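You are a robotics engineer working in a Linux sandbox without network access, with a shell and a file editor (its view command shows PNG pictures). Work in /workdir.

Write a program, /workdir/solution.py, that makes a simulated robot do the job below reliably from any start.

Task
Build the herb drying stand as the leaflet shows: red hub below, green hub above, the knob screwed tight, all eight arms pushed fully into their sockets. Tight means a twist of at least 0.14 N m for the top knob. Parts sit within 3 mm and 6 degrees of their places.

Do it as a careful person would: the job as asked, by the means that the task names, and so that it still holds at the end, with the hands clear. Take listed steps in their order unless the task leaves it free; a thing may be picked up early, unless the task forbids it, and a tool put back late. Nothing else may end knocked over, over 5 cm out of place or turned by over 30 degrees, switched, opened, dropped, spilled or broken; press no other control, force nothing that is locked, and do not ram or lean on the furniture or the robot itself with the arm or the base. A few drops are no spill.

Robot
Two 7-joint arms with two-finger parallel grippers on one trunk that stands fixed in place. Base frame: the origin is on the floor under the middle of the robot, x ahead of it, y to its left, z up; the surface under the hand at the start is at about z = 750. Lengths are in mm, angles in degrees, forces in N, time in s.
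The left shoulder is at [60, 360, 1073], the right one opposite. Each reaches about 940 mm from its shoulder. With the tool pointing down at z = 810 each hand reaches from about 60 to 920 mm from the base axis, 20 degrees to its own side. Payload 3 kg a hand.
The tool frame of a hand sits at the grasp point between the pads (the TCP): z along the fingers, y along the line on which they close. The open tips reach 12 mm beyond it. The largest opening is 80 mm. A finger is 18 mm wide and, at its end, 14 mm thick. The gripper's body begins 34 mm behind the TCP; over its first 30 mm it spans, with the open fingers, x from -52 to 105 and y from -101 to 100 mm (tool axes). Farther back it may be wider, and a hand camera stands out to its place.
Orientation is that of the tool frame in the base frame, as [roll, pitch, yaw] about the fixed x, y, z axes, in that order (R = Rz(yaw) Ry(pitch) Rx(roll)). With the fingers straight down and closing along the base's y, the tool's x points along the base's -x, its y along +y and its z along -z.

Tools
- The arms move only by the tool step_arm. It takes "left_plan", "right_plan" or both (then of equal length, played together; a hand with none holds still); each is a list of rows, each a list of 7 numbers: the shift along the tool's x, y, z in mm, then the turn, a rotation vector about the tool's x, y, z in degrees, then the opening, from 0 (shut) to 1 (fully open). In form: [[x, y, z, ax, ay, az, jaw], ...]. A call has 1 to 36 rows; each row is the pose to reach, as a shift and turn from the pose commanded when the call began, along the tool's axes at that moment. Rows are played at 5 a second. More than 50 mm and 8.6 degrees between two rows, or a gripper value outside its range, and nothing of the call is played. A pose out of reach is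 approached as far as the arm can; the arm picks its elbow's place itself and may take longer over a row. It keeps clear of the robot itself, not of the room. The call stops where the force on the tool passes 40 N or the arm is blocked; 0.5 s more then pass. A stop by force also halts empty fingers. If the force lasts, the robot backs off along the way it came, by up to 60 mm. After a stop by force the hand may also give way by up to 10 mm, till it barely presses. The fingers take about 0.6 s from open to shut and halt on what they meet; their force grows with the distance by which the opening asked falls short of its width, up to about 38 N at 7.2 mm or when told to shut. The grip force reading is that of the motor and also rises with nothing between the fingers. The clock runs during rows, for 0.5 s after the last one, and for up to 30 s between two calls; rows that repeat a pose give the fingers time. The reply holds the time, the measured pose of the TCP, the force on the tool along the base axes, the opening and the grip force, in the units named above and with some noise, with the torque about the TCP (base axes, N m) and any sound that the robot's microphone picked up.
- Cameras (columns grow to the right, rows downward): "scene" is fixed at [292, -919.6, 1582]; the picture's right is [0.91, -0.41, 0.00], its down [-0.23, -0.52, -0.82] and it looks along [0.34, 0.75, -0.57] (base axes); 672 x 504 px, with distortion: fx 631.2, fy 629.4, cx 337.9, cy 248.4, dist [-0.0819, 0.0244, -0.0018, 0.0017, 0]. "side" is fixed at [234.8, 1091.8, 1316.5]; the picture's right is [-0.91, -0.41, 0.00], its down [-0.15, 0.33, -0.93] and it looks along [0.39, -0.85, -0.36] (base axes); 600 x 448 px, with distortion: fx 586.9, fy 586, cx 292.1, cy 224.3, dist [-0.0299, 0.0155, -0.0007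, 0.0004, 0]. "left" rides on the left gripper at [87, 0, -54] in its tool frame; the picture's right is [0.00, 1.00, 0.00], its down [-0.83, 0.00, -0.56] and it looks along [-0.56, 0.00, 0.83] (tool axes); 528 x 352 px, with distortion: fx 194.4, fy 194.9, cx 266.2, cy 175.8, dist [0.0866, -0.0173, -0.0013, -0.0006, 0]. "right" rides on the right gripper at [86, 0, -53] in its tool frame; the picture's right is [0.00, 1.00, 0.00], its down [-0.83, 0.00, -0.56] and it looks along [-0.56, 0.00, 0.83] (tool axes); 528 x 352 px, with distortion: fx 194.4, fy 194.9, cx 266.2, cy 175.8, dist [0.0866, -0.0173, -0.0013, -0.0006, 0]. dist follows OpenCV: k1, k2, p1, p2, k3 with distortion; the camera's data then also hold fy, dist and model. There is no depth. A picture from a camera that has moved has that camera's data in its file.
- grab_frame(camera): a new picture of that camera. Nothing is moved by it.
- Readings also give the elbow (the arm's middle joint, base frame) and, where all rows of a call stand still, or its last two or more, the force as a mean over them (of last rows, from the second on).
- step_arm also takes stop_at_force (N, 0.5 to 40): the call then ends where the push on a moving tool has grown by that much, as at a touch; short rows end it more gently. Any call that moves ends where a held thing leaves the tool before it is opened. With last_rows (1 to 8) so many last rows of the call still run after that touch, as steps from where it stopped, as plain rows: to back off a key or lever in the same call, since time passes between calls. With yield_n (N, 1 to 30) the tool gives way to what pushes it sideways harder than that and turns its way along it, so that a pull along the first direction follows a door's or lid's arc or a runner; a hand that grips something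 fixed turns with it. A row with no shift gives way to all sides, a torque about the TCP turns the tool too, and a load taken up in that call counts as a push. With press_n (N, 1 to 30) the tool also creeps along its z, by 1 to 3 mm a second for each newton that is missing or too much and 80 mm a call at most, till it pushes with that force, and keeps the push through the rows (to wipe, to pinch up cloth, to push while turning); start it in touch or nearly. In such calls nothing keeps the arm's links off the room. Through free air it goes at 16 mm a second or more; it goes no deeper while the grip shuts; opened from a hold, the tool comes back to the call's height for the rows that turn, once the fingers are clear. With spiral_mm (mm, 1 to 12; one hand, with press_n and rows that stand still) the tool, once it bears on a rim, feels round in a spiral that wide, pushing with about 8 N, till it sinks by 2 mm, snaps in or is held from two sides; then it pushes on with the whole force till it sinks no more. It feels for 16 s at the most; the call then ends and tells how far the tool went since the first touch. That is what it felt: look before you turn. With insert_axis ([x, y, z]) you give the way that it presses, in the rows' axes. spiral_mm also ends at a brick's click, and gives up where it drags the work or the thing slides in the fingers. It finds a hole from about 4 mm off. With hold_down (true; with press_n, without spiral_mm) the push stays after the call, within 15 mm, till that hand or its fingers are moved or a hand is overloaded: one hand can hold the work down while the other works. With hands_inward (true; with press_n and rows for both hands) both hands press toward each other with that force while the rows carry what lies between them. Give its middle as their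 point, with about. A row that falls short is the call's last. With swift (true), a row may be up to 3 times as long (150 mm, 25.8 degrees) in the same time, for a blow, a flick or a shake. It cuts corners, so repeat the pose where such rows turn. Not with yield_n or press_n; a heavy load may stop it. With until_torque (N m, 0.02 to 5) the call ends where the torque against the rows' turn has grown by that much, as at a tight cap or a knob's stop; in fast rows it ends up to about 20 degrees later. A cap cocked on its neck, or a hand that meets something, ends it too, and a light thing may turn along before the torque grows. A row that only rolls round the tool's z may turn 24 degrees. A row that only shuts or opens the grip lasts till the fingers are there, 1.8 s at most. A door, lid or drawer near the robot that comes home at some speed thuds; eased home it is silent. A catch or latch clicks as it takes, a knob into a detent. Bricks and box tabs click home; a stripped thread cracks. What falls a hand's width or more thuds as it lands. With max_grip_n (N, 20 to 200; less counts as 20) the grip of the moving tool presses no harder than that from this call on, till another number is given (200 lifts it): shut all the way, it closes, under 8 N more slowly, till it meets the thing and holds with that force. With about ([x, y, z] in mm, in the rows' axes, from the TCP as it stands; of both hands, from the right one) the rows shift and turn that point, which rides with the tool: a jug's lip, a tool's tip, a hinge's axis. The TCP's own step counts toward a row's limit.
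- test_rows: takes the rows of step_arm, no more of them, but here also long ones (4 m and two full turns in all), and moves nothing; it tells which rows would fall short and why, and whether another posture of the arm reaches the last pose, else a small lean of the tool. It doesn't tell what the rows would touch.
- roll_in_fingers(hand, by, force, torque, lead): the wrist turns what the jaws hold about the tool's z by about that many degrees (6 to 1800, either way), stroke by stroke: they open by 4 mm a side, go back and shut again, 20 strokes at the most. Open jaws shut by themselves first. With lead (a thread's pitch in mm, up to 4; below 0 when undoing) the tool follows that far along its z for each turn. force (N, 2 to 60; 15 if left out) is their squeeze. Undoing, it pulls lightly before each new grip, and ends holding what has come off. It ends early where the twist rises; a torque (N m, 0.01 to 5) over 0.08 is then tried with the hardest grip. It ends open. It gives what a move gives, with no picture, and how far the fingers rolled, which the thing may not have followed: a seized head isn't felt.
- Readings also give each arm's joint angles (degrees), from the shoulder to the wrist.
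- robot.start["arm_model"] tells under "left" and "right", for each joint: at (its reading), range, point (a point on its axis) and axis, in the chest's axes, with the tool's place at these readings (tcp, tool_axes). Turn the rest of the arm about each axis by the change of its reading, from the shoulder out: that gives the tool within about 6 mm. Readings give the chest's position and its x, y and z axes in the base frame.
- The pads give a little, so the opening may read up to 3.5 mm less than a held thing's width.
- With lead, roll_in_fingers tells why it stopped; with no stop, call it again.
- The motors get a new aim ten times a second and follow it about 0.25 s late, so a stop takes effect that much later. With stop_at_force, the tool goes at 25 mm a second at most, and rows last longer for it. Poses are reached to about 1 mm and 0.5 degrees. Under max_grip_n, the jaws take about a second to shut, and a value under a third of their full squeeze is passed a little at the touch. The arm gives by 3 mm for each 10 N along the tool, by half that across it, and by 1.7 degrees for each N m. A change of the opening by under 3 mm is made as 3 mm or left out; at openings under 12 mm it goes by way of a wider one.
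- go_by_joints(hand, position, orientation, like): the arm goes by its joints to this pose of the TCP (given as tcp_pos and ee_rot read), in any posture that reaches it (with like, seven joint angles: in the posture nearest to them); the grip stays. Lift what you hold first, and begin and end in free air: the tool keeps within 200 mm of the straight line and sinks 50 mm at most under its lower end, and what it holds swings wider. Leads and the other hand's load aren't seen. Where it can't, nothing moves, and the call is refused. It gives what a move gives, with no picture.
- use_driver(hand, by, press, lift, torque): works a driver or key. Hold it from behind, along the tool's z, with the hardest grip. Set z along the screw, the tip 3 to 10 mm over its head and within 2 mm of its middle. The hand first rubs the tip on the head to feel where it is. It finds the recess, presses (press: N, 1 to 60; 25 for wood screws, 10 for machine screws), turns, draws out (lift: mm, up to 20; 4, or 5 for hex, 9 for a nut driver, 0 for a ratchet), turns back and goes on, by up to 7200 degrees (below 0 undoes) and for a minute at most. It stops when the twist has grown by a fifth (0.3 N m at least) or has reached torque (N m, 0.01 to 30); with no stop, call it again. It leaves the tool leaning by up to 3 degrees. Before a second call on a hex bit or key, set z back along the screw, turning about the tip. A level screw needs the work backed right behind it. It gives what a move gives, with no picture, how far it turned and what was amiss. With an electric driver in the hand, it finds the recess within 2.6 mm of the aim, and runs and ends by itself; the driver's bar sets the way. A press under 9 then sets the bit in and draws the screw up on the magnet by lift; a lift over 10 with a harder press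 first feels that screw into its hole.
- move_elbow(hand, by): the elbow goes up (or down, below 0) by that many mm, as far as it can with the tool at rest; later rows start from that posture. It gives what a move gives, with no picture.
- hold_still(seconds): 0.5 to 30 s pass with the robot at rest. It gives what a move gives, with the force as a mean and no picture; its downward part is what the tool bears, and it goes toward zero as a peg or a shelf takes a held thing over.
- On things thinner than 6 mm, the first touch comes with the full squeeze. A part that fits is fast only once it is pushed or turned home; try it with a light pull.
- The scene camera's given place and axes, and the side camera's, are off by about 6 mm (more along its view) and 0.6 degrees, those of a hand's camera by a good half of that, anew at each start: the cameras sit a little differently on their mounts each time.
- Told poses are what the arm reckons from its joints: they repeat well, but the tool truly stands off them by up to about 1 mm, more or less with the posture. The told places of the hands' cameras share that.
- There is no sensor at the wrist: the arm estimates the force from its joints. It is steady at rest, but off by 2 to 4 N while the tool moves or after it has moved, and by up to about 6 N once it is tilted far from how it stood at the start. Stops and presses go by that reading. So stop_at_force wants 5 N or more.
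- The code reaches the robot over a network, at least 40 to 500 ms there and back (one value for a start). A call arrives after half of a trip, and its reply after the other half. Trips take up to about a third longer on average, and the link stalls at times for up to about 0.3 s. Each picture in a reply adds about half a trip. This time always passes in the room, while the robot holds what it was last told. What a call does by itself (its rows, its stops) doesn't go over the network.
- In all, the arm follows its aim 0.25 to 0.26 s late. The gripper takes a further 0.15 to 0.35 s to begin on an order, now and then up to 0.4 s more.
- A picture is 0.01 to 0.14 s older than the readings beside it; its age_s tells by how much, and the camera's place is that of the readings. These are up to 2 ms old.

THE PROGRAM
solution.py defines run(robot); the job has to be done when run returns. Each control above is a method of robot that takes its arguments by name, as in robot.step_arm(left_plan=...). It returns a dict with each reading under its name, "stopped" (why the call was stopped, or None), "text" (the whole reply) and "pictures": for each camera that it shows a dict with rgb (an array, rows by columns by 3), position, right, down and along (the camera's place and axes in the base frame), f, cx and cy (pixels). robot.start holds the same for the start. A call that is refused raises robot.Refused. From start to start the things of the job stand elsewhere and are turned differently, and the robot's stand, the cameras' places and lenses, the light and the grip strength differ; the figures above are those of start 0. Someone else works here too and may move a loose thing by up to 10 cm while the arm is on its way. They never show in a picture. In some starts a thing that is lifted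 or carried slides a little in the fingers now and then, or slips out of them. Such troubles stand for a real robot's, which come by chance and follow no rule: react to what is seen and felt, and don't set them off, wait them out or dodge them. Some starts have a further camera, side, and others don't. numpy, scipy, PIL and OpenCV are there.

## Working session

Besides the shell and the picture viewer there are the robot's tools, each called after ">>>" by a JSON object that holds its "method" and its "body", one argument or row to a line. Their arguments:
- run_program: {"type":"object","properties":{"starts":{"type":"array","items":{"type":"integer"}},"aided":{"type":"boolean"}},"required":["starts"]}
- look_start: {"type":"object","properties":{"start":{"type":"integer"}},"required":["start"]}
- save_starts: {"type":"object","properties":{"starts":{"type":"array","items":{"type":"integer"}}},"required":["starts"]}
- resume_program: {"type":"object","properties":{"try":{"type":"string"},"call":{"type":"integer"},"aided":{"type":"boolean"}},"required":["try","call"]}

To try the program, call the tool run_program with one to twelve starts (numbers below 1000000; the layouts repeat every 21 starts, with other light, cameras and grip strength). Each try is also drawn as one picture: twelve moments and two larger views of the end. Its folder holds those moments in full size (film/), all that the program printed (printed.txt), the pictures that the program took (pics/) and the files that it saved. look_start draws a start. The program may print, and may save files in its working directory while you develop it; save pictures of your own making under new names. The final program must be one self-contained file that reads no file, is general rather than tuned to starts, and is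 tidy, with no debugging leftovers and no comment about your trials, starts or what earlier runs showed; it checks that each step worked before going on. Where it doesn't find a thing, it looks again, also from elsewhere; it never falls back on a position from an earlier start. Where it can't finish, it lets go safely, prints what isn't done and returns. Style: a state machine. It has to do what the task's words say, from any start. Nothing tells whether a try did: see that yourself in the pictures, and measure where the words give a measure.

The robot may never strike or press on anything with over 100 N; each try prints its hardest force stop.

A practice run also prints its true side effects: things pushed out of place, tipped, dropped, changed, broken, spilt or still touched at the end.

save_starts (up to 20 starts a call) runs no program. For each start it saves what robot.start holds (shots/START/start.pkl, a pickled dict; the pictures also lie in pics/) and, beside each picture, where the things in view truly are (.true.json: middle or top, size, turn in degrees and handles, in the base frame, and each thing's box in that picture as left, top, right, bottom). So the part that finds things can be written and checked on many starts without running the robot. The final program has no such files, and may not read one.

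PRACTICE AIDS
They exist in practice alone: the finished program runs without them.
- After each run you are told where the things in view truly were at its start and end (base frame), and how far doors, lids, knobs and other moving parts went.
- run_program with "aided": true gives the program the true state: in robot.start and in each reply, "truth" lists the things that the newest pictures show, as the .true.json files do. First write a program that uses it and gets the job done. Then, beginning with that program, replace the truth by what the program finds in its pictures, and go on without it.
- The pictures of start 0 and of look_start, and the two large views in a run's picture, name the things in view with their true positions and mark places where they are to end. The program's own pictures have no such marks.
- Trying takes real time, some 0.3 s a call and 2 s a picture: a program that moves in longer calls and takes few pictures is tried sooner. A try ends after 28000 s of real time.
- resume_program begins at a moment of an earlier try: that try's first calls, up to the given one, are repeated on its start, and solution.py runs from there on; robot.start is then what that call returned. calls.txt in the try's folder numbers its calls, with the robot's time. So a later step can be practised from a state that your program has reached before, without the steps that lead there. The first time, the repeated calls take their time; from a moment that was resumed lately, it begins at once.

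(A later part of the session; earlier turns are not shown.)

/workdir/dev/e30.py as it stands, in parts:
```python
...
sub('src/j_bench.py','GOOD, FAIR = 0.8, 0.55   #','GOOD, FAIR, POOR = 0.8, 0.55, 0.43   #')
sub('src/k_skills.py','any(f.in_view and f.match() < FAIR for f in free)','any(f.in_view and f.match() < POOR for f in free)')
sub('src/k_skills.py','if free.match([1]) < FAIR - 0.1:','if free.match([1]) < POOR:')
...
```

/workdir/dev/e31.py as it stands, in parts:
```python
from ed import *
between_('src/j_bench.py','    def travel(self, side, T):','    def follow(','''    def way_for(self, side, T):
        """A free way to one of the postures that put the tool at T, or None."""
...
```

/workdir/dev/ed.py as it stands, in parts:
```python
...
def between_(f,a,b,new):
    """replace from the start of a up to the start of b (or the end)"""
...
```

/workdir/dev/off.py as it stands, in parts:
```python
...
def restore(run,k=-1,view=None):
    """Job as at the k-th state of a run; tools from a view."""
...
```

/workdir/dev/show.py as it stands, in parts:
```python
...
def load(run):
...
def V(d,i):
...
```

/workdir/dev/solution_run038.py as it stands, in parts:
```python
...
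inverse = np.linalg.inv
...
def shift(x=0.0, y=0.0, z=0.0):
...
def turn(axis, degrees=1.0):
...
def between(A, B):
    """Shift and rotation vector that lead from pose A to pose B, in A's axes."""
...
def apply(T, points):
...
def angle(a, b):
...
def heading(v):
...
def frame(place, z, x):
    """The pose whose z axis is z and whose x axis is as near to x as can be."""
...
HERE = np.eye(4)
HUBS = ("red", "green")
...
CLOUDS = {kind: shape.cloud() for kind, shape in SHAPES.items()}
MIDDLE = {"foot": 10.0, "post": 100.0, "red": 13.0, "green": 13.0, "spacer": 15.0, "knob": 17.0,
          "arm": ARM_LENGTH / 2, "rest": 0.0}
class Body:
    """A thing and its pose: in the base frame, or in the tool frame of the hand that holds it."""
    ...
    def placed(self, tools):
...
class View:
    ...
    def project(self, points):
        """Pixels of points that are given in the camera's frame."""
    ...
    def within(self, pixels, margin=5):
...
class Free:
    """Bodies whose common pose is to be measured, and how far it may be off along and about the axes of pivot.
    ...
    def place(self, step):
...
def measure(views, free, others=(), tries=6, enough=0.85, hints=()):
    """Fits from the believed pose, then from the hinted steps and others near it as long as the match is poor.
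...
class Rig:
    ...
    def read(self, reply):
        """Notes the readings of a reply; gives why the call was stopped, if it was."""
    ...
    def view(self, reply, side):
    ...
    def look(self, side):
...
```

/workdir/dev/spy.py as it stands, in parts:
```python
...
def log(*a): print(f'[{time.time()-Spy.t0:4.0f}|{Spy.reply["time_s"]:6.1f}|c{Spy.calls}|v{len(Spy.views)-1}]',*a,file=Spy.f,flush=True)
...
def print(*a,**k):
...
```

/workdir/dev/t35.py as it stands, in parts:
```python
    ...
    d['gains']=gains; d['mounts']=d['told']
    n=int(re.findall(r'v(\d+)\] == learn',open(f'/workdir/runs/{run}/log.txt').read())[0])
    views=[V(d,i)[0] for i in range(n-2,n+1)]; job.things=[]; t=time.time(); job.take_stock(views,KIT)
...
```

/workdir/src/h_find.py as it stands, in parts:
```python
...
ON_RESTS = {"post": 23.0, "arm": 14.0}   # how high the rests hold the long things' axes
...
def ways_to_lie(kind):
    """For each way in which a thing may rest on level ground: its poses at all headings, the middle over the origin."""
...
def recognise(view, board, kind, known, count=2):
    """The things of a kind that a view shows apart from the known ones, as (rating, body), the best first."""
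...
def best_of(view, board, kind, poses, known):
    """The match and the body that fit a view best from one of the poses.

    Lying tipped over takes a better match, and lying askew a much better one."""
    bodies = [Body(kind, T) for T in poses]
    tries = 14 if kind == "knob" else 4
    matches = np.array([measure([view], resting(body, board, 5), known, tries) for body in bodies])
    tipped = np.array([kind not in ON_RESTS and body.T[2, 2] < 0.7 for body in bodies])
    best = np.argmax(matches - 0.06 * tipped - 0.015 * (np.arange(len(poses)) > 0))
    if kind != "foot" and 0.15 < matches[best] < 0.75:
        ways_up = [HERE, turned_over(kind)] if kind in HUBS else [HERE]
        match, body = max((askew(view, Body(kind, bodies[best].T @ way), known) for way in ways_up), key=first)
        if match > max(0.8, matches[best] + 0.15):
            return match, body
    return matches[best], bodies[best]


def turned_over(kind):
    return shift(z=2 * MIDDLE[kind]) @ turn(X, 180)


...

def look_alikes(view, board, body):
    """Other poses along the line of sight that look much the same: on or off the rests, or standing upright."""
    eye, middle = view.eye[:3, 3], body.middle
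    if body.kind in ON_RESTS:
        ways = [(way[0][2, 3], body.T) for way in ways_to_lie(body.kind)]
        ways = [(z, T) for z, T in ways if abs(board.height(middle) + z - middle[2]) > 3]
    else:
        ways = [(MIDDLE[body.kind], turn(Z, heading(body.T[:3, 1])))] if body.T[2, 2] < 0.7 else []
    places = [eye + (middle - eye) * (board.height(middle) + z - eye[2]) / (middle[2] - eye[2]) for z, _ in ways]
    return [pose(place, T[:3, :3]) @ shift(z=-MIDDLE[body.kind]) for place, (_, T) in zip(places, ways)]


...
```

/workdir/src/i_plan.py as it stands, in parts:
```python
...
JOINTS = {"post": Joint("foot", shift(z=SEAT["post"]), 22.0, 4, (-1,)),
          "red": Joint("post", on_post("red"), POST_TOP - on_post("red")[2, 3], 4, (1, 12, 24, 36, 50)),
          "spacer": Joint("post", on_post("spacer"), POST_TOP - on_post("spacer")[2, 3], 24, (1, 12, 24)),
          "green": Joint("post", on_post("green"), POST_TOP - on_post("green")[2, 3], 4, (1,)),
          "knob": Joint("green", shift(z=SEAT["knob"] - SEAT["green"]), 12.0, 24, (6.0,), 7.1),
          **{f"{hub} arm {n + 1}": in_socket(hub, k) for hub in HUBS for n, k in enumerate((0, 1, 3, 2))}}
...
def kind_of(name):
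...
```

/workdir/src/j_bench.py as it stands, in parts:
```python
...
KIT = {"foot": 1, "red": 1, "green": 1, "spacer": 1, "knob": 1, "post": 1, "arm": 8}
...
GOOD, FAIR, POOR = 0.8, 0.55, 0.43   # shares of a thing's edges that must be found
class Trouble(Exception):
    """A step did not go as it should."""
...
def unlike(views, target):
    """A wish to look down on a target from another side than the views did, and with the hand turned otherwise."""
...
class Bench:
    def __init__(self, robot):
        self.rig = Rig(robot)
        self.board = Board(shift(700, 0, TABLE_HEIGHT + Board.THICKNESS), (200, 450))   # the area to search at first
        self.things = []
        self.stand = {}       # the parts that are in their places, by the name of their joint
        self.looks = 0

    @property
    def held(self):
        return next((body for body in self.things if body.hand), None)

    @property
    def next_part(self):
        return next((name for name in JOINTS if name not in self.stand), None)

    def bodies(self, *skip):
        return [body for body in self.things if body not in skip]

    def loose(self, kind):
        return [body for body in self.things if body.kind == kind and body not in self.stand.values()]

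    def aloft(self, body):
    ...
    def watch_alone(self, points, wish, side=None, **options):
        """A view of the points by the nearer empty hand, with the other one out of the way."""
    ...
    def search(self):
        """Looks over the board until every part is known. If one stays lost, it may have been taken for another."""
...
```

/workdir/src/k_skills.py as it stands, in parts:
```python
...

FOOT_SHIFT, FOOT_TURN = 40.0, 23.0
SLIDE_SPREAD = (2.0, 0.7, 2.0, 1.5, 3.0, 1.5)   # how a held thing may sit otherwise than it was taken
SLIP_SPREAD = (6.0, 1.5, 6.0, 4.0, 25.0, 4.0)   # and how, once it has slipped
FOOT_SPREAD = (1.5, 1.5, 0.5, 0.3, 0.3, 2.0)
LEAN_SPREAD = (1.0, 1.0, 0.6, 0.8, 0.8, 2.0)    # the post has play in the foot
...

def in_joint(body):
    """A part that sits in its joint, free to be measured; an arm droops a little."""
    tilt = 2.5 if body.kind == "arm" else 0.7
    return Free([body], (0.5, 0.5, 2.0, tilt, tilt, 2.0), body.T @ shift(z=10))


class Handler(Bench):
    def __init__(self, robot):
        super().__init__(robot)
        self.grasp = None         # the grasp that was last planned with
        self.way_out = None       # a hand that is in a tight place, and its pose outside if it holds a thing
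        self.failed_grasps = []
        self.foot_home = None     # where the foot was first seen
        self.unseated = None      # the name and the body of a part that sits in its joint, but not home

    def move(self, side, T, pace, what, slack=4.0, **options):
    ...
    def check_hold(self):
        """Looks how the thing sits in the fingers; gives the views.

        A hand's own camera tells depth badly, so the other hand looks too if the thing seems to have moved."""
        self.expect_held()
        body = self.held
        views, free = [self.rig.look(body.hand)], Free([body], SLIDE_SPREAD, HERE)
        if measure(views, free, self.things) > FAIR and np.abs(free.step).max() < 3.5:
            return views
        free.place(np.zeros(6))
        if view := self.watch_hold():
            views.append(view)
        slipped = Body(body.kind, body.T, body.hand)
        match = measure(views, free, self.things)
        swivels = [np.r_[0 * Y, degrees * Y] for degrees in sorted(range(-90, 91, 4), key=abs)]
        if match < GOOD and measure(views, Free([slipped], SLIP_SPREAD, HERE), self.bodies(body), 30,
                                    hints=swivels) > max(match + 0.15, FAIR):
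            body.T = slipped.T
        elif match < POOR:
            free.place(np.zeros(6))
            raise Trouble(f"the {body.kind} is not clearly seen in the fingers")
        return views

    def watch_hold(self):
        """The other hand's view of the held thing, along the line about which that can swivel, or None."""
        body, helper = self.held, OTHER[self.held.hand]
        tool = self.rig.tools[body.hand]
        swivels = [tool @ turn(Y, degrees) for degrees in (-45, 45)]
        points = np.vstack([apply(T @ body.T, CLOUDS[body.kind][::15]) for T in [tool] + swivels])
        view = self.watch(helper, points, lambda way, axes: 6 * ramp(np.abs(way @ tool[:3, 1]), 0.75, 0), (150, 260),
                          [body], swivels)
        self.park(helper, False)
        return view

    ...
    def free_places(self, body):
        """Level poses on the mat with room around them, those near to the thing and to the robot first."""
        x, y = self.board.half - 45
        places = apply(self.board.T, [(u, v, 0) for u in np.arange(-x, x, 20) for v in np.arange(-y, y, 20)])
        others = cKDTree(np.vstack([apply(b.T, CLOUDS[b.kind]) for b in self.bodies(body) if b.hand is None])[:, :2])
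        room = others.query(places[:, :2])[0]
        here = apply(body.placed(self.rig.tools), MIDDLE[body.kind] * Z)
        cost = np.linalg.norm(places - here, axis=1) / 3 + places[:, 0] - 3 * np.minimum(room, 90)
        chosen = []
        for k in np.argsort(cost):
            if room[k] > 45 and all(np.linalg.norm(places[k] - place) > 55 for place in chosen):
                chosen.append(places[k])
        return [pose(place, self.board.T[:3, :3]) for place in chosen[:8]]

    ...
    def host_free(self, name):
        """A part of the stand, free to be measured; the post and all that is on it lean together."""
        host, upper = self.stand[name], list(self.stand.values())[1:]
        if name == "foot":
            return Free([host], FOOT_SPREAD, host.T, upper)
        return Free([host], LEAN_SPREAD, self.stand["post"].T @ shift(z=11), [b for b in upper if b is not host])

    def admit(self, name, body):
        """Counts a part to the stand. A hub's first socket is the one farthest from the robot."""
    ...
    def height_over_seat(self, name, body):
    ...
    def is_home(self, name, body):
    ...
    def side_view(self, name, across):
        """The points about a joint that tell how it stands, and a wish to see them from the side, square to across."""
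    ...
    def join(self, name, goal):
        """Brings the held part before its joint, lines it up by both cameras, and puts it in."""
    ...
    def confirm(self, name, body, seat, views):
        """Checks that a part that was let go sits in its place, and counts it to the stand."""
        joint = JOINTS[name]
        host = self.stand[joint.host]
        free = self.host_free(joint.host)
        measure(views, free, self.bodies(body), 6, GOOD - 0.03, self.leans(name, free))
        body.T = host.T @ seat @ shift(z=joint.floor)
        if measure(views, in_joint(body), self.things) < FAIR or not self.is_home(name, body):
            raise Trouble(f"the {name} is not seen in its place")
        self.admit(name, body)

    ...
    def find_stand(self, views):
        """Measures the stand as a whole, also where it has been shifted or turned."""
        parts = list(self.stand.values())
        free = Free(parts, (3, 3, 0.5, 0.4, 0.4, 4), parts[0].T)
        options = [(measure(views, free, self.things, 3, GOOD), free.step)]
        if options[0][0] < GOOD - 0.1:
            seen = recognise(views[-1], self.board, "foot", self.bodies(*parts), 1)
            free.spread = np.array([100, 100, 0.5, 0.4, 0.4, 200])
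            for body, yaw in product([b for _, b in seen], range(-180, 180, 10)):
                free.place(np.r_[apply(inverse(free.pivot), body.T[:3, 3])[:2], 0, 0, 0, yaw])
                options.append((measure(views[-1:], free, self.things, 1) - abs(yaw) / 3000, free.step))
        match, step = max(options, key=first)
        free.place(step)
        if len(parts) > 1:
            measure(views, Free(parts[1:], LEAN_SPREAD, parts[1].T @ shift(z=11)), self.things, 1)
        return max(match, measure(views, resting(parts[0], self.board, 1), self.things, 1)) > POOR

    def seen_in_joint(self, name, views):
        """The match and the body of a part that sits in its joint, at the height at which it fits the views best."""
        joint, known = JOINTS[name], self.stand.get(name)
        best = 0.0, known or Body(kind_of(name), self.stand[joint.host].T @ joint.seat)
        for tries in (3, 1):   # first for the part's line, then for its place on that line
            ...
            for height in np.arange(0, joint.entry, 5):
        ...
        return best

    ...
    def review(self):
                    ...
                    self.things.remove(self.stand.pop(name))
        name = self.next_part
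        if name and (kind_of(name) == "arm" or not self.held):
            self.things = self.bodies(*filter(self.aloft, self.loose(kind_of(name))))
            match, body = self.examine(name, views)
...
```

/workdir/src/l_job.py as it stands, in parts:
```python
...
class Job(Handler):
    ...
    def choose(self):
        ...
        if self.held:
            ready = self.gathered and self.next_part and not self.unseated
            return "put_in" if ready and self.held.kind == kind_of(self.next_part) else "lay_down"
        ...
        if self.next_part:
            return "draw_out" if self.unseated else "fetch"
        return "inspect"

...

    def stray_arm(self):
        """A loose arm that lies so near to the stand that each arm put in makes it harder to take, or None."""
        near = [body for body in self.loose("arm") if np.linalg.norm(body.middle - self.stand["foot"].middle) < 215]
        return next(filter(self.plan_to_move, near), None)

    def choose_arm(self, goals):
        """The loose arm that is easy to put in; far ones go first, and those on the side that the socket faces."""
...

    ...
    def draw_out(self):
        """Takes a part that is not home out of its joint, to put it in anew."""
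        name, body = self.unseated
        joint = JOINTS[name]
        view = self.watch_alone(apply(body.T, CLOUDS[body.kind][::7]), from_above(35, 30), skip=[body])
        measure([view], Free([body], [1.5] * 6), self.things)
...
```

View /tmp/a.png

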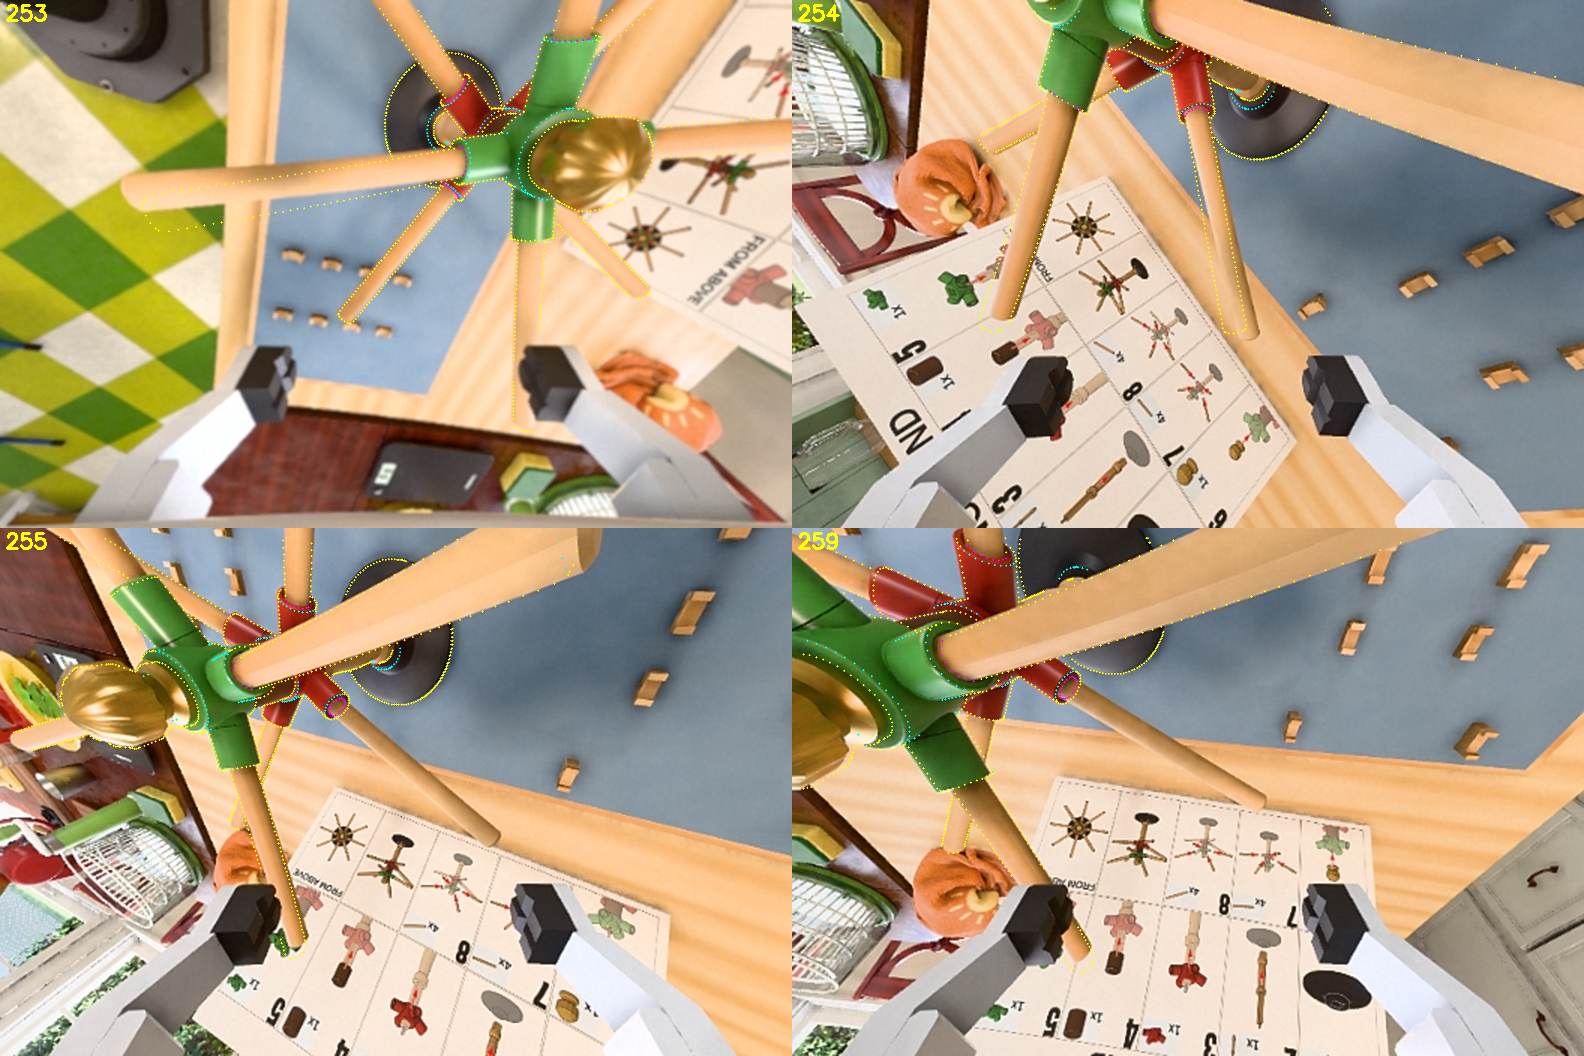

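```bash
cd /workdir && cat dev/ed.py && cp -r src src_bak_040 && python3 - <<'E'
import sys; sys.path.insert(0,'dev')
def sub(f,a,b):
    s=open('src/'+f).read(); assert s.count(a)==1,(f,a,s.count(a)); open('src/'+f,'w').write(s.replace(a,b))
def cut(f,a,z,b):
    s=open('src/'+f).read(); i=s.index(a); j=s.index(z,i) if z else len(s); open('src/'+f,'w').write(s[:i]+b+s[j:])

# 1. tilted fits
cut('h_find.py','''    tipped = np.array([kind not in ON_RESTS''','''        ways_up = ''','''    tipped = np.array([kind not in ON_RESTS and body.T[2, 2] < 0.7 for body in bodies])
    tilted = np.array([kind not in HUBS and not is_level(body) for body in bodies])
    best = np.argmax(matches - 0.06 * tipped - 0.1 * tilted - 0.015 * (np.arange(len(poses)) > 0))
    if kind not in ("foot", "knob") and 0.15 < matches[best] < 0.75:
''')
sub('h_find.py','''def turned_over(kind):''','''def is_level(body):
    return any(abs(angle(body.T[:3, 2], Z) - angle(way[0][:3, 2], Z)) < 4 for way in ways_to_lie(body.kind))


def turned_over(kind):''')
cut('h_find.py','def look_alikes','''    places = [eye''','''def look_alikes(view, board, body):
    """Other poses along the line of sight that look much the same: level on or off the rests, or standing upright."""
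    eye, middle = view.eye[:3, 3], body.middle
    if body.kind in ON_RESTS:
        level = frame(middle, body.T[:3, 2] * (X + Y), body.T[:3, 0])
        heights = [way[0][2, 3] for way in ways_to_lie(body.kind)]
        ways = [(z, level) for z in heights if abs(board.height(middle) + z - middle[2]) > 3 or not is_level(body)]
    else:
        ways = [(MIDDLE[body.kind], turn(Z, heading(body.T[:3, 1])))] if angle(body.T[:3, 2], Z) > 4 else []
''')

# 2. slips
sub('k_skills.py','''FOOT_SPREAD =''','''SLIPS = ([np.r_[0 * Y, degrees * Y] for degrees in sorted(range(-90, 91, 4), key=abs)]
         + [np.r_[x, 0, z, 0, 0, 0] for x, z in product(range(-18, 19, 6), repeat=2)])
DROOPS = [np.r_[0 * Z, degrees * turn(Z, bearing)[:3, 0]] for degrees, bearing in product((3, 6), range(0, 360, 60))]
FOOT_SPREAD =''')
cut('k_skills.py','''        body = self.held
        views, free = [self.rig.look(body.hand)]''','''    def watch_hold''','''        body = self.held
        views, believed = [self.rig.look(body.hand)], body.T
        if self.measure_hold(views) > FAIR and np.abs(between(inverse(believed), inverse(body.T))).max() < 3.5:
            return views
        body.T = believed
        if view := self.watch_hold():
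            views.append(view)
        if self.measure_hold(views) < POOR:
            body.T = believed
            raise Trouble(f"the {body.kind} is not clearly seen in the fingers")
        return views

    def measure_hold(self, views):
        """Fits the held thing to the views, as one that has slid or swivelled if that is much better."""
        body = self.held
        slipped = Body(body.kind, body.T, body.hand)
        match = measure(views, Free([body], SLIDE_SPREAD, HERE), self.things)
        if match < GOOD:
            free = Free([slipped], SLIP_SPREAD, HERE)
            measure(views, free, self.bodies(body), 1, hints=SLIPS)
            if (better := measure(views, free, self.bodies(body), 16)) > max(match + 0.15, FAIR):
                body.T, match = slipped.T, better
        return match

''')

# 3. review
cut('k_skills.py','def in_joint(body)','class Handler','''def measure_in_joint(views, body, others, tries):
    """Measures a part that sits in its joint; an arm droops a little, and more if it is not home."""
    tilt, hints = (2.5, DROOPS * (tries > 1)) if body.kind == "arm" else (0.7, ())
    free = Free([body], (0.5, 0.5, 2.0, tilt, tilt, 2.0), body.T @ shift(z=10))
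    return measure(views, free, others, tries, hints=hints)


''')
sub('k_skills.py','''        self.unseated = None      # the name and the body of a part that sits in its joint, but not home
''','')
sub('j_bench.py','''        self.looks = 0
''','''        self.unseated = {}    # and those that sit in their joints, but not home
        self.looks = 0
''')
sub('j_bench.py','''        return [body for body in self.things if body.kind == kind and body not in self.stand.values()]''',
'''        return [body for body in self.bodies(*self.stand.values(), *self.unseated.values()) if body.kind == kind]''')
sub('k_skills.py','measure(views, in_joint(body), self.things) < FAIR','measure_in_joint(views, body, self.things, 6) < FAIR')
cut('k_skills.py','''        if options[0][0] < GOOD - 0.1:
            seen = recognise''','''        match, step = max(options''','''        if options[0][0] < GOOD - 0.1:
            seen = recognise(views[-1], self.board, "foot", self.bodies(*parts), 1)
            free.spread = np.array([100, 100, 0.5, 0.4, 0.4, 50])
            for body, yaw in product([b for _, b in seen], range(-40, 41, 10)):   # a quarter turn looks like none
                free.place(np.r_[apply(inverse(free.pivot), body.T[:3, 3])[:2], 0, 0, 0, yaw])
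                options.append((measure(views, free, self.things, 1) - 0.05, free.step))
''')
cut('k_skills.py','    def seen_in_joint',None,'''    def occupant(self, name):
        return self.stand.get(name) or self.unseated.get(name)

    def seen_in_joint(self, name, views):
        """The match and the body of a part that sits in its joint, at the height at which it fits the views best."""
        joint, known = JOINTS[name], self.occupant(name)
        best = 0.0, known or Body(kind_of(name), self.stand[joint.host].T @ joint.seat)
        others = [b for b in self.bodies(known) if b.hand or not self.aloft(b) or b not in self.loose(b.kind)]
        for tries in (3, 1):   # first for the part's line, then for its place on that line
            seat, options = best[1].T @ shift(z=-self.height_over_seat(name, best[1])), []
            for height in [2] if tries > 1 and kind_of(name) == "arm" else np.arange(0, joint.entry, 4):
                body = Body(kind_of(name), seat @ shift(z=height))
                options.append((measure_in_joint(views, body, others, tries) - 0.03 * (height > joint.floor), body))
                if options[0][0] > GOOD and body.kind != "arm":
                    return options[0]
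            best = max(options, key=first)
        return best

    def examine(self, name, views):
        """Tells whether a joint is "empty" or has its part "home" or "short" of that, and gives the part's body.

        What is believed counts as one voice; near views are added until two voices agree."""
        host, known = JOINTS[name].host, self.occupant(name)
        voices = [("home" if name in self.stand else "short" if known else "empty", known)]
        for looks in range(4):
            if looks:
                points, wish = self.side_view(name, 0 * Z)
                points = np.vstack([points, apply(body.T, CLOUDS[body.kind][::20])])
                other = unlike(views[3:], points.mean(0))
                views = views + [self.watch_alone(points, lambda *where: wish(*where) + other(*where) / 2,
                                                  distance=(120, 220), skip=[self.stand[host], known])]
                measure(views, self.host_free(host), self.things)
            match, body = self.seen_in_joint(name, views)
            if match < POOR - 0.05 or match > FAIR + 0.05:
                state = "empty" if match < POOR else "home" if self.is_home(name, body) else "short"
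                voices.append((state, body))
                if state in map(first, voices[:-1]):
                    break
        return voices[-1]

    def review(self):
        """Looks at the stand from three sides, and corrects what is believed of the parts that can come off it."""
        views, parts = [], list(self.stand.values())
        for _ in range(3):
            points = np.vstack([apply(body.T, CLOUDS[body.kind][::20]) for body in parts])
            views.append(self.watch_alone(points, unlike(views, points.mean(0)), distance=(190, 300), skip=parts))
            found = self.find_stand(views)
        if not found:
            raise Trouble("the stand is not to be found")
        doubtful = {list(self.stand)[-1], *self.unseated, *(name for name in self.stand if kind_of(name) == "arm")}
        if self.next_part and (kind_of(self.next_part) == "arm" or not self.held):
            doubtful.add(self.next_part)
        for name, joint in JOINTS.items():
            if name in doubtful and joint.host in self.stand:
                self.note(name, *self.examine(name, views))
        self.things = self.bodies(*(body for kind in KIT for body in self.loose(kind) if self.aloft(body)))

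    def note(self, name, state, body):
        """Takes over what a joint was found to hold."""
        if state == "home" and name in self.stand:
            return
        self.things = self.bodies(self.stand.pop(name, None), self.unseated.pop(name, None))
        if state != "empty":
            self.things = self.bodies(*self.loose(name)) + [body]
            if state == "home":
                self.admit(name, body)
            else:
                self.unseated[name] = body
''')
sub('l_job.py','self.next_part and not self.unseated','self.next_part and self.next_part not in self.unseated')
sub('l_job.py','"draw_out" if self.unseated else','"draw_out" if self.next_part in self.unseated else')
sub('l_job.py','''        name, body = self.unseated
        joint = JOINTS[name]
''','''        name = self.next_part
        joint, body = JOINTS[name], self.unseated[name]
''')
sub('l_job.py','''        self.unseated = None
''','''        del self.unseated[name]
''')

# 4. arms are laid down away from the stand
sub('k_skills.py','''        chosen = []
        for k in np.argsort(cost):''','''        if body.kind == "arm":
            cost += 4 * np.maximum(ARM_ROOM + 20 - np.linalg.norm(places - self.stand["foot"].middle, axis=1), 0)
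        chosen = []
        for k in np.argsort(cost):''')
sub('k_skills.py','''FOOT_SHIFT, FOOT_TURN = 40.0, 23.0
''','''FOOT_SHIFT, FOOT_TURN = 40.0, 23.0
ARM_ROOM = 215.0   # an arm that lies nearer than this to the stand gets harder to take with each one put in
''')
cut('l_job.py','    def stray_arm','    def choose_arm','''    def stray_arm(self):
        """A loose arm near the stand that should go first, unless this step has had trouble enough; else None."""
        near = [b for b in self.loose("arm") if np.linalg.norm(b.middle - self.stand["foot"].middle) < ARM_ROOM]
        return next(filter(self.plan_to_move, near), None) if self.troubles[len(self.stand)] < 4 else None

''')
E
grep -n "in_joint\|unseated" src/*.py | grep -v "def "; python3 dev/names.py | grep -v "unused local"
```

```text
def sub(f,a,b):
    f='/workdir/'+f; s=open(f).read(); assert s.count(a)==1,(f,a,s.count(a)); open(f,'w').write(s.replace(a,b))
def between_(f,a,b,new):
    """replace from the start of a up to the start of b (or the end)"""
    f='/workdir/'+f; s=open(f).read(); assert s.count(a)==1,(f,a,s.count(a)); i=s.index(a); j=len(s) if b is None else s.index(b,i+1); open(f,'w').write(s[:i]+new+s[j:])
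src/j_bench.py:47:        self.unseated = {}    # and those that sit in their joints, but not home
src/j_bench.py:62:        return [body for body in self.bodies(*self.stand.values(), *self.unseated.values()) if body.kind == kind]
src/k_skills.py:383:        if measure_in_joint(views, body, self.things, 6) < FAIR or not self.is_home(name, body):
src/k_skills.py:452:        return self.stand.get(name) or self.unseated.get(name)
src/k_skills.py:463:                options.append((measure_in_joint(views, body, others, tries) - 0.03 * (height > joint.floor), body))
src/k_skills.py:483:            match, body = self.seen_in_joint(name, views)
src/k_skills.py:500:        doubtful = {list(self.stand)[-1], *self.unseated, *(name for name in self.stand if kind_of(name) == "arm")}
src/k_skills.py:512:        self.things = self.bodies(self.stand.pop(name, None), self.unseated.pop(name, None))
src/k_skills.py:518:                self.unseated[name] = body
src/l_job.py:35:            ready = self.gathered and self.next_part and self.next_part not in self.unseated
src/l_job.py:44:            return "draw_out" if self.next_part in self.unseated else "fetch"
src/l_job.py:161:        joint, body = JOINTS[name], self.unseated[name]
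src/l_job.py:168:        del self.unseated[name]
unused {'in_socket'}
unknown self attrs {'width', 'THICKNESS'}
unused methods set()
long []
2339 lines
```

```bash
cd /workdir && python3 - <<'E'
import sys; sys.path.insert(0,'dev')
from ed import *
sub('src/j_bench.py','''    def bodies(self, *skip):''','''    @property
    def built(self):
        return [*self.stand.values(), *self.unseated.values()]

    def bodies(self, *skip):''')
sub('src/j_bench.py','self.bodies(*self.stand.values(), *self.unseated.values())','self.bodies(*self.built)')
sub('src/k_skills.py','host, upper = self.stand[name], list(self.stand.values())[1:]','host, upper = self.stand[name], self.built[1:]')
sub('src/k_skills.py','        parts = list(self.stand.values())\n','        parts = self.built\n')
sub('src/k_skills.py','views, parts = [], list(self.stand.values())','views, parts = [], self.built')
sub('src/k_skills.py','''        others = [b for b in self.bodies(known) if b.hand or not self.aloft(b) or b not in self.loose(b.kind)]''','''        others = [b for b in self.bodies(known) if b in self.built or not self.aloft(b)]''')
E
cat > dev/t40.py <<'E'
"""replay reviews offline: the recorded three views, then recorded near views as they come"""
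from off import *
import re,time
def reviews(run):
    out=[];cur=None
    for l in open(f'/workdir/runs/{run}/log.txt'):
        m=re.search(r'\|c(\d+)\|v(-?\d+)\] == (\w+)',l)
        if m:
            if cur: cur.append(int(m.group(2))); out.append(cur); cur=None
            if m.group(3) in('recover','inspect'): cur=[int(m.group(1)),m.group(3),int(m.group(2))]
    if cur: out.append(cur+[10**6])
    return out
for run in sys.argv[1:]:
    only=None
    if ':' in run: run,only=run.split(':'); only=[int(x) for x in only.split(',')]
    d=load(run)
    for c,name,v0,v1 in reviews(run):
        if v1-v0<3 or (only and c not in only): continue
        k=max(i for i,s in enumerate(d['states']) if s[0]==c and s[1]==name)
        job,_=restore(run,k)
        if 'foot' not in job.stand: continue
        job.stand={n:job.stand[n] for n in ['foot',*JOINTS] if n in job.stand}; job.unseated={}
        if job.held: job.things.remove(job.held) if job.way_out is None else None
        if job.held: job.held.T,job.held.hand=job.held.placed(job.rig.tools),None
        ids=list(range(v0+1,min(v1,len(d['views'])-1)+1)); used=[]
        def watch(points,wish,**k):
            if len(used)<3: i=ids[len(used)]
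            else:
                best=[]
                for i in ids[3:]:
                    v=V(d,i)[0]; s=apply(inverse(v.eye),points); dist=np.linalg.norm(s.mean(0))
                    if i not in watch.now and dist<235 and v.within(v.project(s)).mean()>.7: best.append((dist,i))
                if not best: print('      (no near view recorded)'); i=ids[len(watch.now)%3]
                else: i=min(best)[1]
                watch.now.append(i)
            used.append(i); return V(d,i)[0]
        job.watch_alone=watch; res=[]
        ex,sj=job.examine,job.seen_in_joint
        def examine(n,views):
            watch.now=[]; res.append([n]); r=ex(n,views); res[-1].append(r[0]); return r
        def seen(n,views):
            r=sj(n,views); res[-1].append(f'{r[0]:.2f}/{job.height_over_seat(n,r[1]):.1f}'); return r
        job.examine,job.seen_in_joint=examine,seen
        T0=job.stand['foot'].T; t=time.time()
        try: job.review()
        except Trouble as e: print('TROUBLE',e)
        print(run,c,name,f'{time.time()-t:.0f}s turn {between(T0,job.stand["foot"].T)[5]:.0f}',' | '.join(' '.join(r).replace(' arm ','') for r in res),flush=True)
E
(OMP_NUM_THREADS=1 python3 dev/t40.py 040_start405 > /tmp/o1 2>&1 &  OMP_NUM_THREADS=1 python3 dev/t40.py 040_start404 040_start403:690,609,174,227 > /tmp/o2 2>&1; wait); cat /tmp/o1 /tmp/o2
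```

```text
040_start405 332 recover 7s turn 0 red1 0.83/-0.6 home | red2 0.09/-0.0 empty
040_start405 384 recover 12s turn 1 red1 0.73/0.0 home | red2 0.88/0.6 0.92/1.2 home
040_start405 433 recover 11s turn -0 red1 0.95/0.0 home | red2 0.78/7.0 0.84/8.4 short
040_start405 496 recover 33s turn 2 red1 0.86/0.0 home | red2 0.91/10.4 0.94/8.9 short
      (no near view recorded)
040_start405 518 recover 13s turn -0 red1 0.84/-1.3 home | red2 0.81/8.8 0.82/9.0 short | red3 0.12/-0.0 empty
040_start405 768 inspect 36s turn -0 red1 0.82/-0.3 home | red2 0.87/11.4 0.86/10.1 short | red3 0.95/-0.1 home | red4 0.96/0.1 home | green1 0.86/-0.4 home | green2 0.87/8.0 0.90/3.7 short | green3 0.78/0.1 home | green4 0.93/5.9 0.93/6.4 short
040_start405 787 recover 25s turn 1 red1 0.86/-1.0 home | red2 0.89/10.9 0.85/11.1 short | red3 0.83/-0.8 home | red4 0.86/-0.2 home | green1 0.87/-0.6 home | green2 0.84/2.2 home | green3 0.81/0.1 home
      (no near view recorded)
040_start405 865 recover 46s turn 43 red1 0.85/0.2 home | red2 0.88/0.7 home | red3 0.77/1.1 home | red4 0.88/-1.1 home | green1 0.90/-0.1 home | green2 0.90/0.0 home | green3 0.88/-0.7 home | green4 0.88/0.5 0.85/-0.0 home
040_start405 878 inspect 42s turn -1 red1 0.88/1.8 home | red2 0.88/-0.6 home | red3 0.98/-0.6 home | red4 0.91/1.1 home | green1 0.87/-0.6 home | green2 0.96/-0.1 home | green3 0.92/0.8 home | green4 0.99/0.0 home
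040_start404 229 recover 5s turn -0 green 0.87/0.8 home | knob 0.13/4.5 empty
      (no near view recorded)
040_start404 375 recover 12s turn 0 red1 0.89/-0.2 home | red2 0.89/0.1 0.87/6.8 0.89/0.1 home
040_start404 664 inspect 24s turn -0 red1 0.95/-0.7 home | red2 0.97/-0.7 home | red3 0.94/-0.4 home | red4 0.96/-0.1 home | green1 0.89/-0.8 home | green2 0.96/3.4 0.98/3.4 short | green3 0.86/-1.2 home | green4 0.95/2.9 0.96/3.2 short
040_start403 174 recover 7s turn -0 red 0.93/-0.1 home | spacer 0.35/63.7 empty
040_start403 227 recover 10s turn 0 red 0.93/0.3 home | spacer 0.23/8.8 empty
040_start403 609 recover 12s turn 0 red1 0.82/-1.2 home | red2 0.82/-1.1 home | red3 0.94/-0.7 home | red4 0.93/-0.3 home | green1 0.17/0.0 empty
040_start403 690 recover 27s turn 1 red1 0.82/-1.0 home | red2 0.91/-1.8 home | red3 0.91/-0.1 home | red4 0.92/-0.7 home | green1 0.78/-2.3 home | green2 0.32/-0.0 empty
```

```bash
cd /workdir && python3 - <<'E'
import sys; sys.path.insert(0,'dev')
from ed import *
between_('src/k_skills.py','def measure_in_joint','class Handler','''def in_joint(views, body, others, tries):
    """Measures a part that sits in its joint, and gives its Free; an arm droops a little, more if it is not home."""
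    tilt, hints = (2.5, DROOPS * (tries > 1)) if body.kind == "arm" else (0.7, ())
    free = Free([body], (0.5, 0.5, 2.0, tilt, tilt, 2.0), body.T @ shift(z=10))
    measure(views, free, others, tries, hints=hints)
    return free


''')
sub('src/k_skills.py','measure_in_joint(views, body, self.things, 6) < FAIR','in_joint(views, body, self.things, 6).match() < FAIR')
between_('src/k_skills.py','    def seen_in_joint','    def examine','''    def seen_in_joint(self, name, views):
        """The match and the body of a part that sits in its joint, at the height at which it fits the views best."""
        joint, kind, known = JOINTS[name], kind_of(name), self.occupant(name)
        others = [body for body in self.bodies(known) if body in self.built or not self.aloft(body)]
        guess = Body(kind, known.T if known else self.stand[joint.host].T @ joint.seat)
        if in_joint(views, guess, others, 3).match() > GOOD and kind != "arm":
            heights = [self.height_over_seat(name, guess)]
        else:
            heights = np.arange(0, joint.entry, 4)
        seat = guess.T @ shift(z=-self.height_over_seat(name, guess))
        fits = [in_joint(views, Body(kind, seat @ shift(z=h)), others, 1 if kind == "arm" else 3) for h in heights]
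        # An arm's sides match wherever it is on its line, but most of them show when its end is where it should be.
        merits = np.array([free.tally[:, 1].sum() if kind == "arm" else free.match() for free in fits])
        best = fits[np.argmax(merits * np.where(np.array(heights) > joint.floor, 0.97, 1))]
        return best.match(), best.bodies[0]

''')
E
(OMP_NUM_THREADS=1 python3 dev/t40.py 040_start405 > /tmp/o1 2>&1 &  OMP_NUM_THREADS=1 python3 dev/t40.py 040_start404 040_start403:690,609,174,227 > /tmp/o2 2>&1; wait); cat /tmp/o1 /tmp/o2; grep -E "TEST|in joint|PRINT|==" runs/040_start404/log.txt | tail -62 | cut -c1-120
```

```text
040_start405 332 recover 7s turn 0 red1 0.83/-0.6 home | red2 0.10/12.0 empty
040_start405 384 recover 15s turn 1 red1 0.68/12.0 0.66/17.4 short | red2 0.77/16.0 0.86/13.9 short
      (no near view recorded)
040_start405 433 recover 13s turn -0 red1 0.87/15.8 0.85/15.9 short | red2 0.80/9.9 0.87/8.5 short
      (no near view recorded)
040_start405 496 recover 35s turn 2 red1 0.88/16.0 0.86/-0.4 home | red2 0.98/8.7 0.97/9.9 short
      (no near view recorded)
040_start405 518 recover 14s turn -0 red1 0.84/-1.3 home | red2 0.84/8.8 0.81/14.6 short | red3 0.11/-0.0 empty
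040_start405 768 inspect 38s turn -0 red1 0.82/-0.4 home | red2 0.90/11.4 0.89/10.1 short | red3 0.95/-0.1 home | red4 0.96/0.1 home | green1 0.79/16.1 0.85/-0.9 home | green2 0.90/3.9 0.93/3.7 short | green3 0.78/0.1 home | green4 0.96/5.9 0.96/6.4 short
040_start405 787 recover 32s turn 1 red1 0.86/-1.0 home | red2 0.91/10.9 0.89/11.1 short | red3 0.83/-0.8 home | red4 0.86/-0.2 home | green1 0.87/-0.6 home | green2 0.85/4.5 0.88/4.8 short | green3 0.81/-0.2 home
      (no near view recorded)
      (no near view recorded)
      (no near view recorded)
040_start405 865 recover 50s turn 43 red1 0.82/7.9 0.77/16.0 short | red2 0.80/11.9 0.92/0.2 home | red3 0.77/1.5 home | red4 0.87/-0.7 home | green1 0.90/-0.3 home | green2 0.90/-0.0 home | green3 0.77/17.6 0.76/18.0 short | green4 0.86/-0.0 0.85/0.0 home
040_start405 878 inspect 46s turn -1 red1 0.88/1.8 home | red2 0.88/-0.6 home | red3 0.98/-0.6 home | red4 0.91/1.1 home | green1 0.79/15.1 0.89/-0.6 home | green2 0.96/-0.6 home | green3 0.92/1.1 home | green4 0.99/0.0 home
040_start404 229 recover 4s turn -0 green 0.87/0.9 home | knob 0.16/6.7 empty
040_start404 375 recover 6s turn 0 red1 0.89/-0.2 home | red2 0.89/16.0 0.88/13.7 short
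040_start404 664 inspect 24s turn -0 red1 0.95/-0.7 home | red2 0.97/-0.8 home | red3 0.93/-0.4 home | red4 0.96/-0.1 home | green1 0.89/-0.8 home | green2 0.96/3.4 0.97/3.4 short | green3 0.86/-1.2 home | green4 0.94/2.9 0.96/3.2 short
040_start403 174 recover 10s turn -0 red 0.93/-0.1 home | spacer 0.35/63.7 empty
040_start403 227 recover 11s turn 0 red 0.94/0.3 home | spacer 0.27/8.9 empty
040_start403 609 recover 16s turn 0 red1 0.82/-1.2 home | red2 0.83/-1.1 home | red3 0.94/-0.7 home | red4 0.93/-0.3 home | green1 0.21/4.0 empty
      (no near view recorded)
040_start403 690 recover 33s turn 1 red1 0.77/14.3 0.76/13.6 short | red2 0.91/-1.8 home | red3 0.92/-0.1 home | red4 0.92/-0.6 home | green1 0.78/-2.8 home | green2 0.35/3.9 empty
[1058| 369.0|c179|v62] PRINT spacer: in place
[1058| 369.0|c179|v62] == fetch green
[1088| 394.7|c194|v65] == put_in green
[1163| 428.2|c218|v77] PRINT green: in place
[1163| 428.2|c218|v77] == fetch knob
[1223| 459.5|c229|v79] PRINT fetch: the knob is no longer where it was
[1223| 459.5|c229|v79] == recover knob
[1283| 485.2|c240|v82]   in joint green 0.87 0.8
[1290| 485.2|c240|v82]   in joint knob 0.14 5.9
[1290| 485.2|c240|v82] == fetch knob
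[1369| 551.1|c262|v88] == put_in knob
[1410| 580.8|c282|v98] PRINT knob: in place
[1410| 580.8|c282|v98] == tighten red arm 1
[1600| 795.9|c304|v104] PRINT knob: tight
[1600| 795.9|c304|v104] == fetch red arm 1
[1686| 832.2|c318|v107] == put_in red arm 1
[1751| 862.1|c341|v119] PRINT red arm 1: in place
[1751| 862.1|c341|v119] == fetch red arm 2
[1818| 899.7|c354|v122] == put_in red arm 2
[1883| 929.9|c370|v128] TEST short
[1899| 935.2|c375|v130] PRINT put_in: the red arm 2 is not seen in its place
[1899| 935.2|c375|v130] == recover red arm 2
[1967| 969.8|c387|v133]   in joint red arm 1 0.89 -0.2
[1971| 969.8|c387|v133]   in joint red arm 2 0.89 0.0
[1992| 981.8|c390|v134]   in joint red arm 2 0.91 2.2
[1992| 981.8|c390|v134] == draw_out red arm 2
[2095|1022.6|c405|v137] == put_in red arm 2
[2173|1053.0|c428|v149] PRINT red arm 2: in place
[2173|1053.0|c428|v149] == fetch red arm 3
[2262|1089.2|c442|v152] == put_in red arm 3
[2383|1140.8|c473|v165] PRINT red arm 3: in place
[2383|1140.8|c473|v165] == fetch red arm 4
[2593|1208.9|c490|v168] == put_in red arm 4
[2659|1240.3|c513|v180] PRINT red arm 4: in place
[2659|1240.3|c513|v180] == fetch green arm 1
[2848|1306.2|c532|v183] == put_in green arm 1
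[2911|1333.2|c554|v195] PRINT green arm 1: in place
[2911|1333.2|c554|v195] == fetch green arm 2
[2980|1372.6|c569|v198] == put_in green arm 2
[3026|1400.3|c584|v204] TEST short
[3036|1406.4|c589|v206] PRINT green arm 2: in place
[3036|1406.4|c589|v206] == fetch green arm 3
[3149|1451.0|c605|v209] == put_in green arm 3
[3226|1482.3|c629|v221] PRINT green arm 3: in place
[3226|1482.3|c629|v221] == fetch green arm 4
[3314|1527.9|c645|v224] == put_in green arm 4
[3345|1548.0|c659|v229] TEST short
[3361|1553.6|c664|v231] PRINT green arm 4: in place
[3361|1553.6|c664|v231] == inspect None
[3428|1591.9|c677|v234]   in joint green arm 4 0.94 3.3
[3440|1607.9|c680|v235]   in joint green arm 4 0.99 2.2
[3443|1607.9|c680|v235]   in joint green arm 3 0.86 -0.8
[3446|1607.9|c680|v235]   in joint green arm 2 0.96 3.1
[3458|1617.9|c683|v236]   in joint green arm 2 0.95 4.7
[3460|1617.9|c683|v236]   in joint green arm 1 0.88 -0.7
[3462|1617.9|c683|v236]   in joint red arm 4 0.96 -0.1
[3467|1617.9|c683|v236]   in joint red arm 3 0.94 -0.3
[3470|1617.9|c683|v236]   in joint red arm 2 0.97 -0.9
[3472|1617.9|c683|v236]   in joint red arm 1 0.96 -0.7
[3474|1617.9|c683|v236]   in joint green arm 2 0.96 3.1
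[3491|1632.0|c685|v237]   in joint green arm 2 0.99 2.0
[3494|1637.8|c688|v237] PRINT The stand is built.
```

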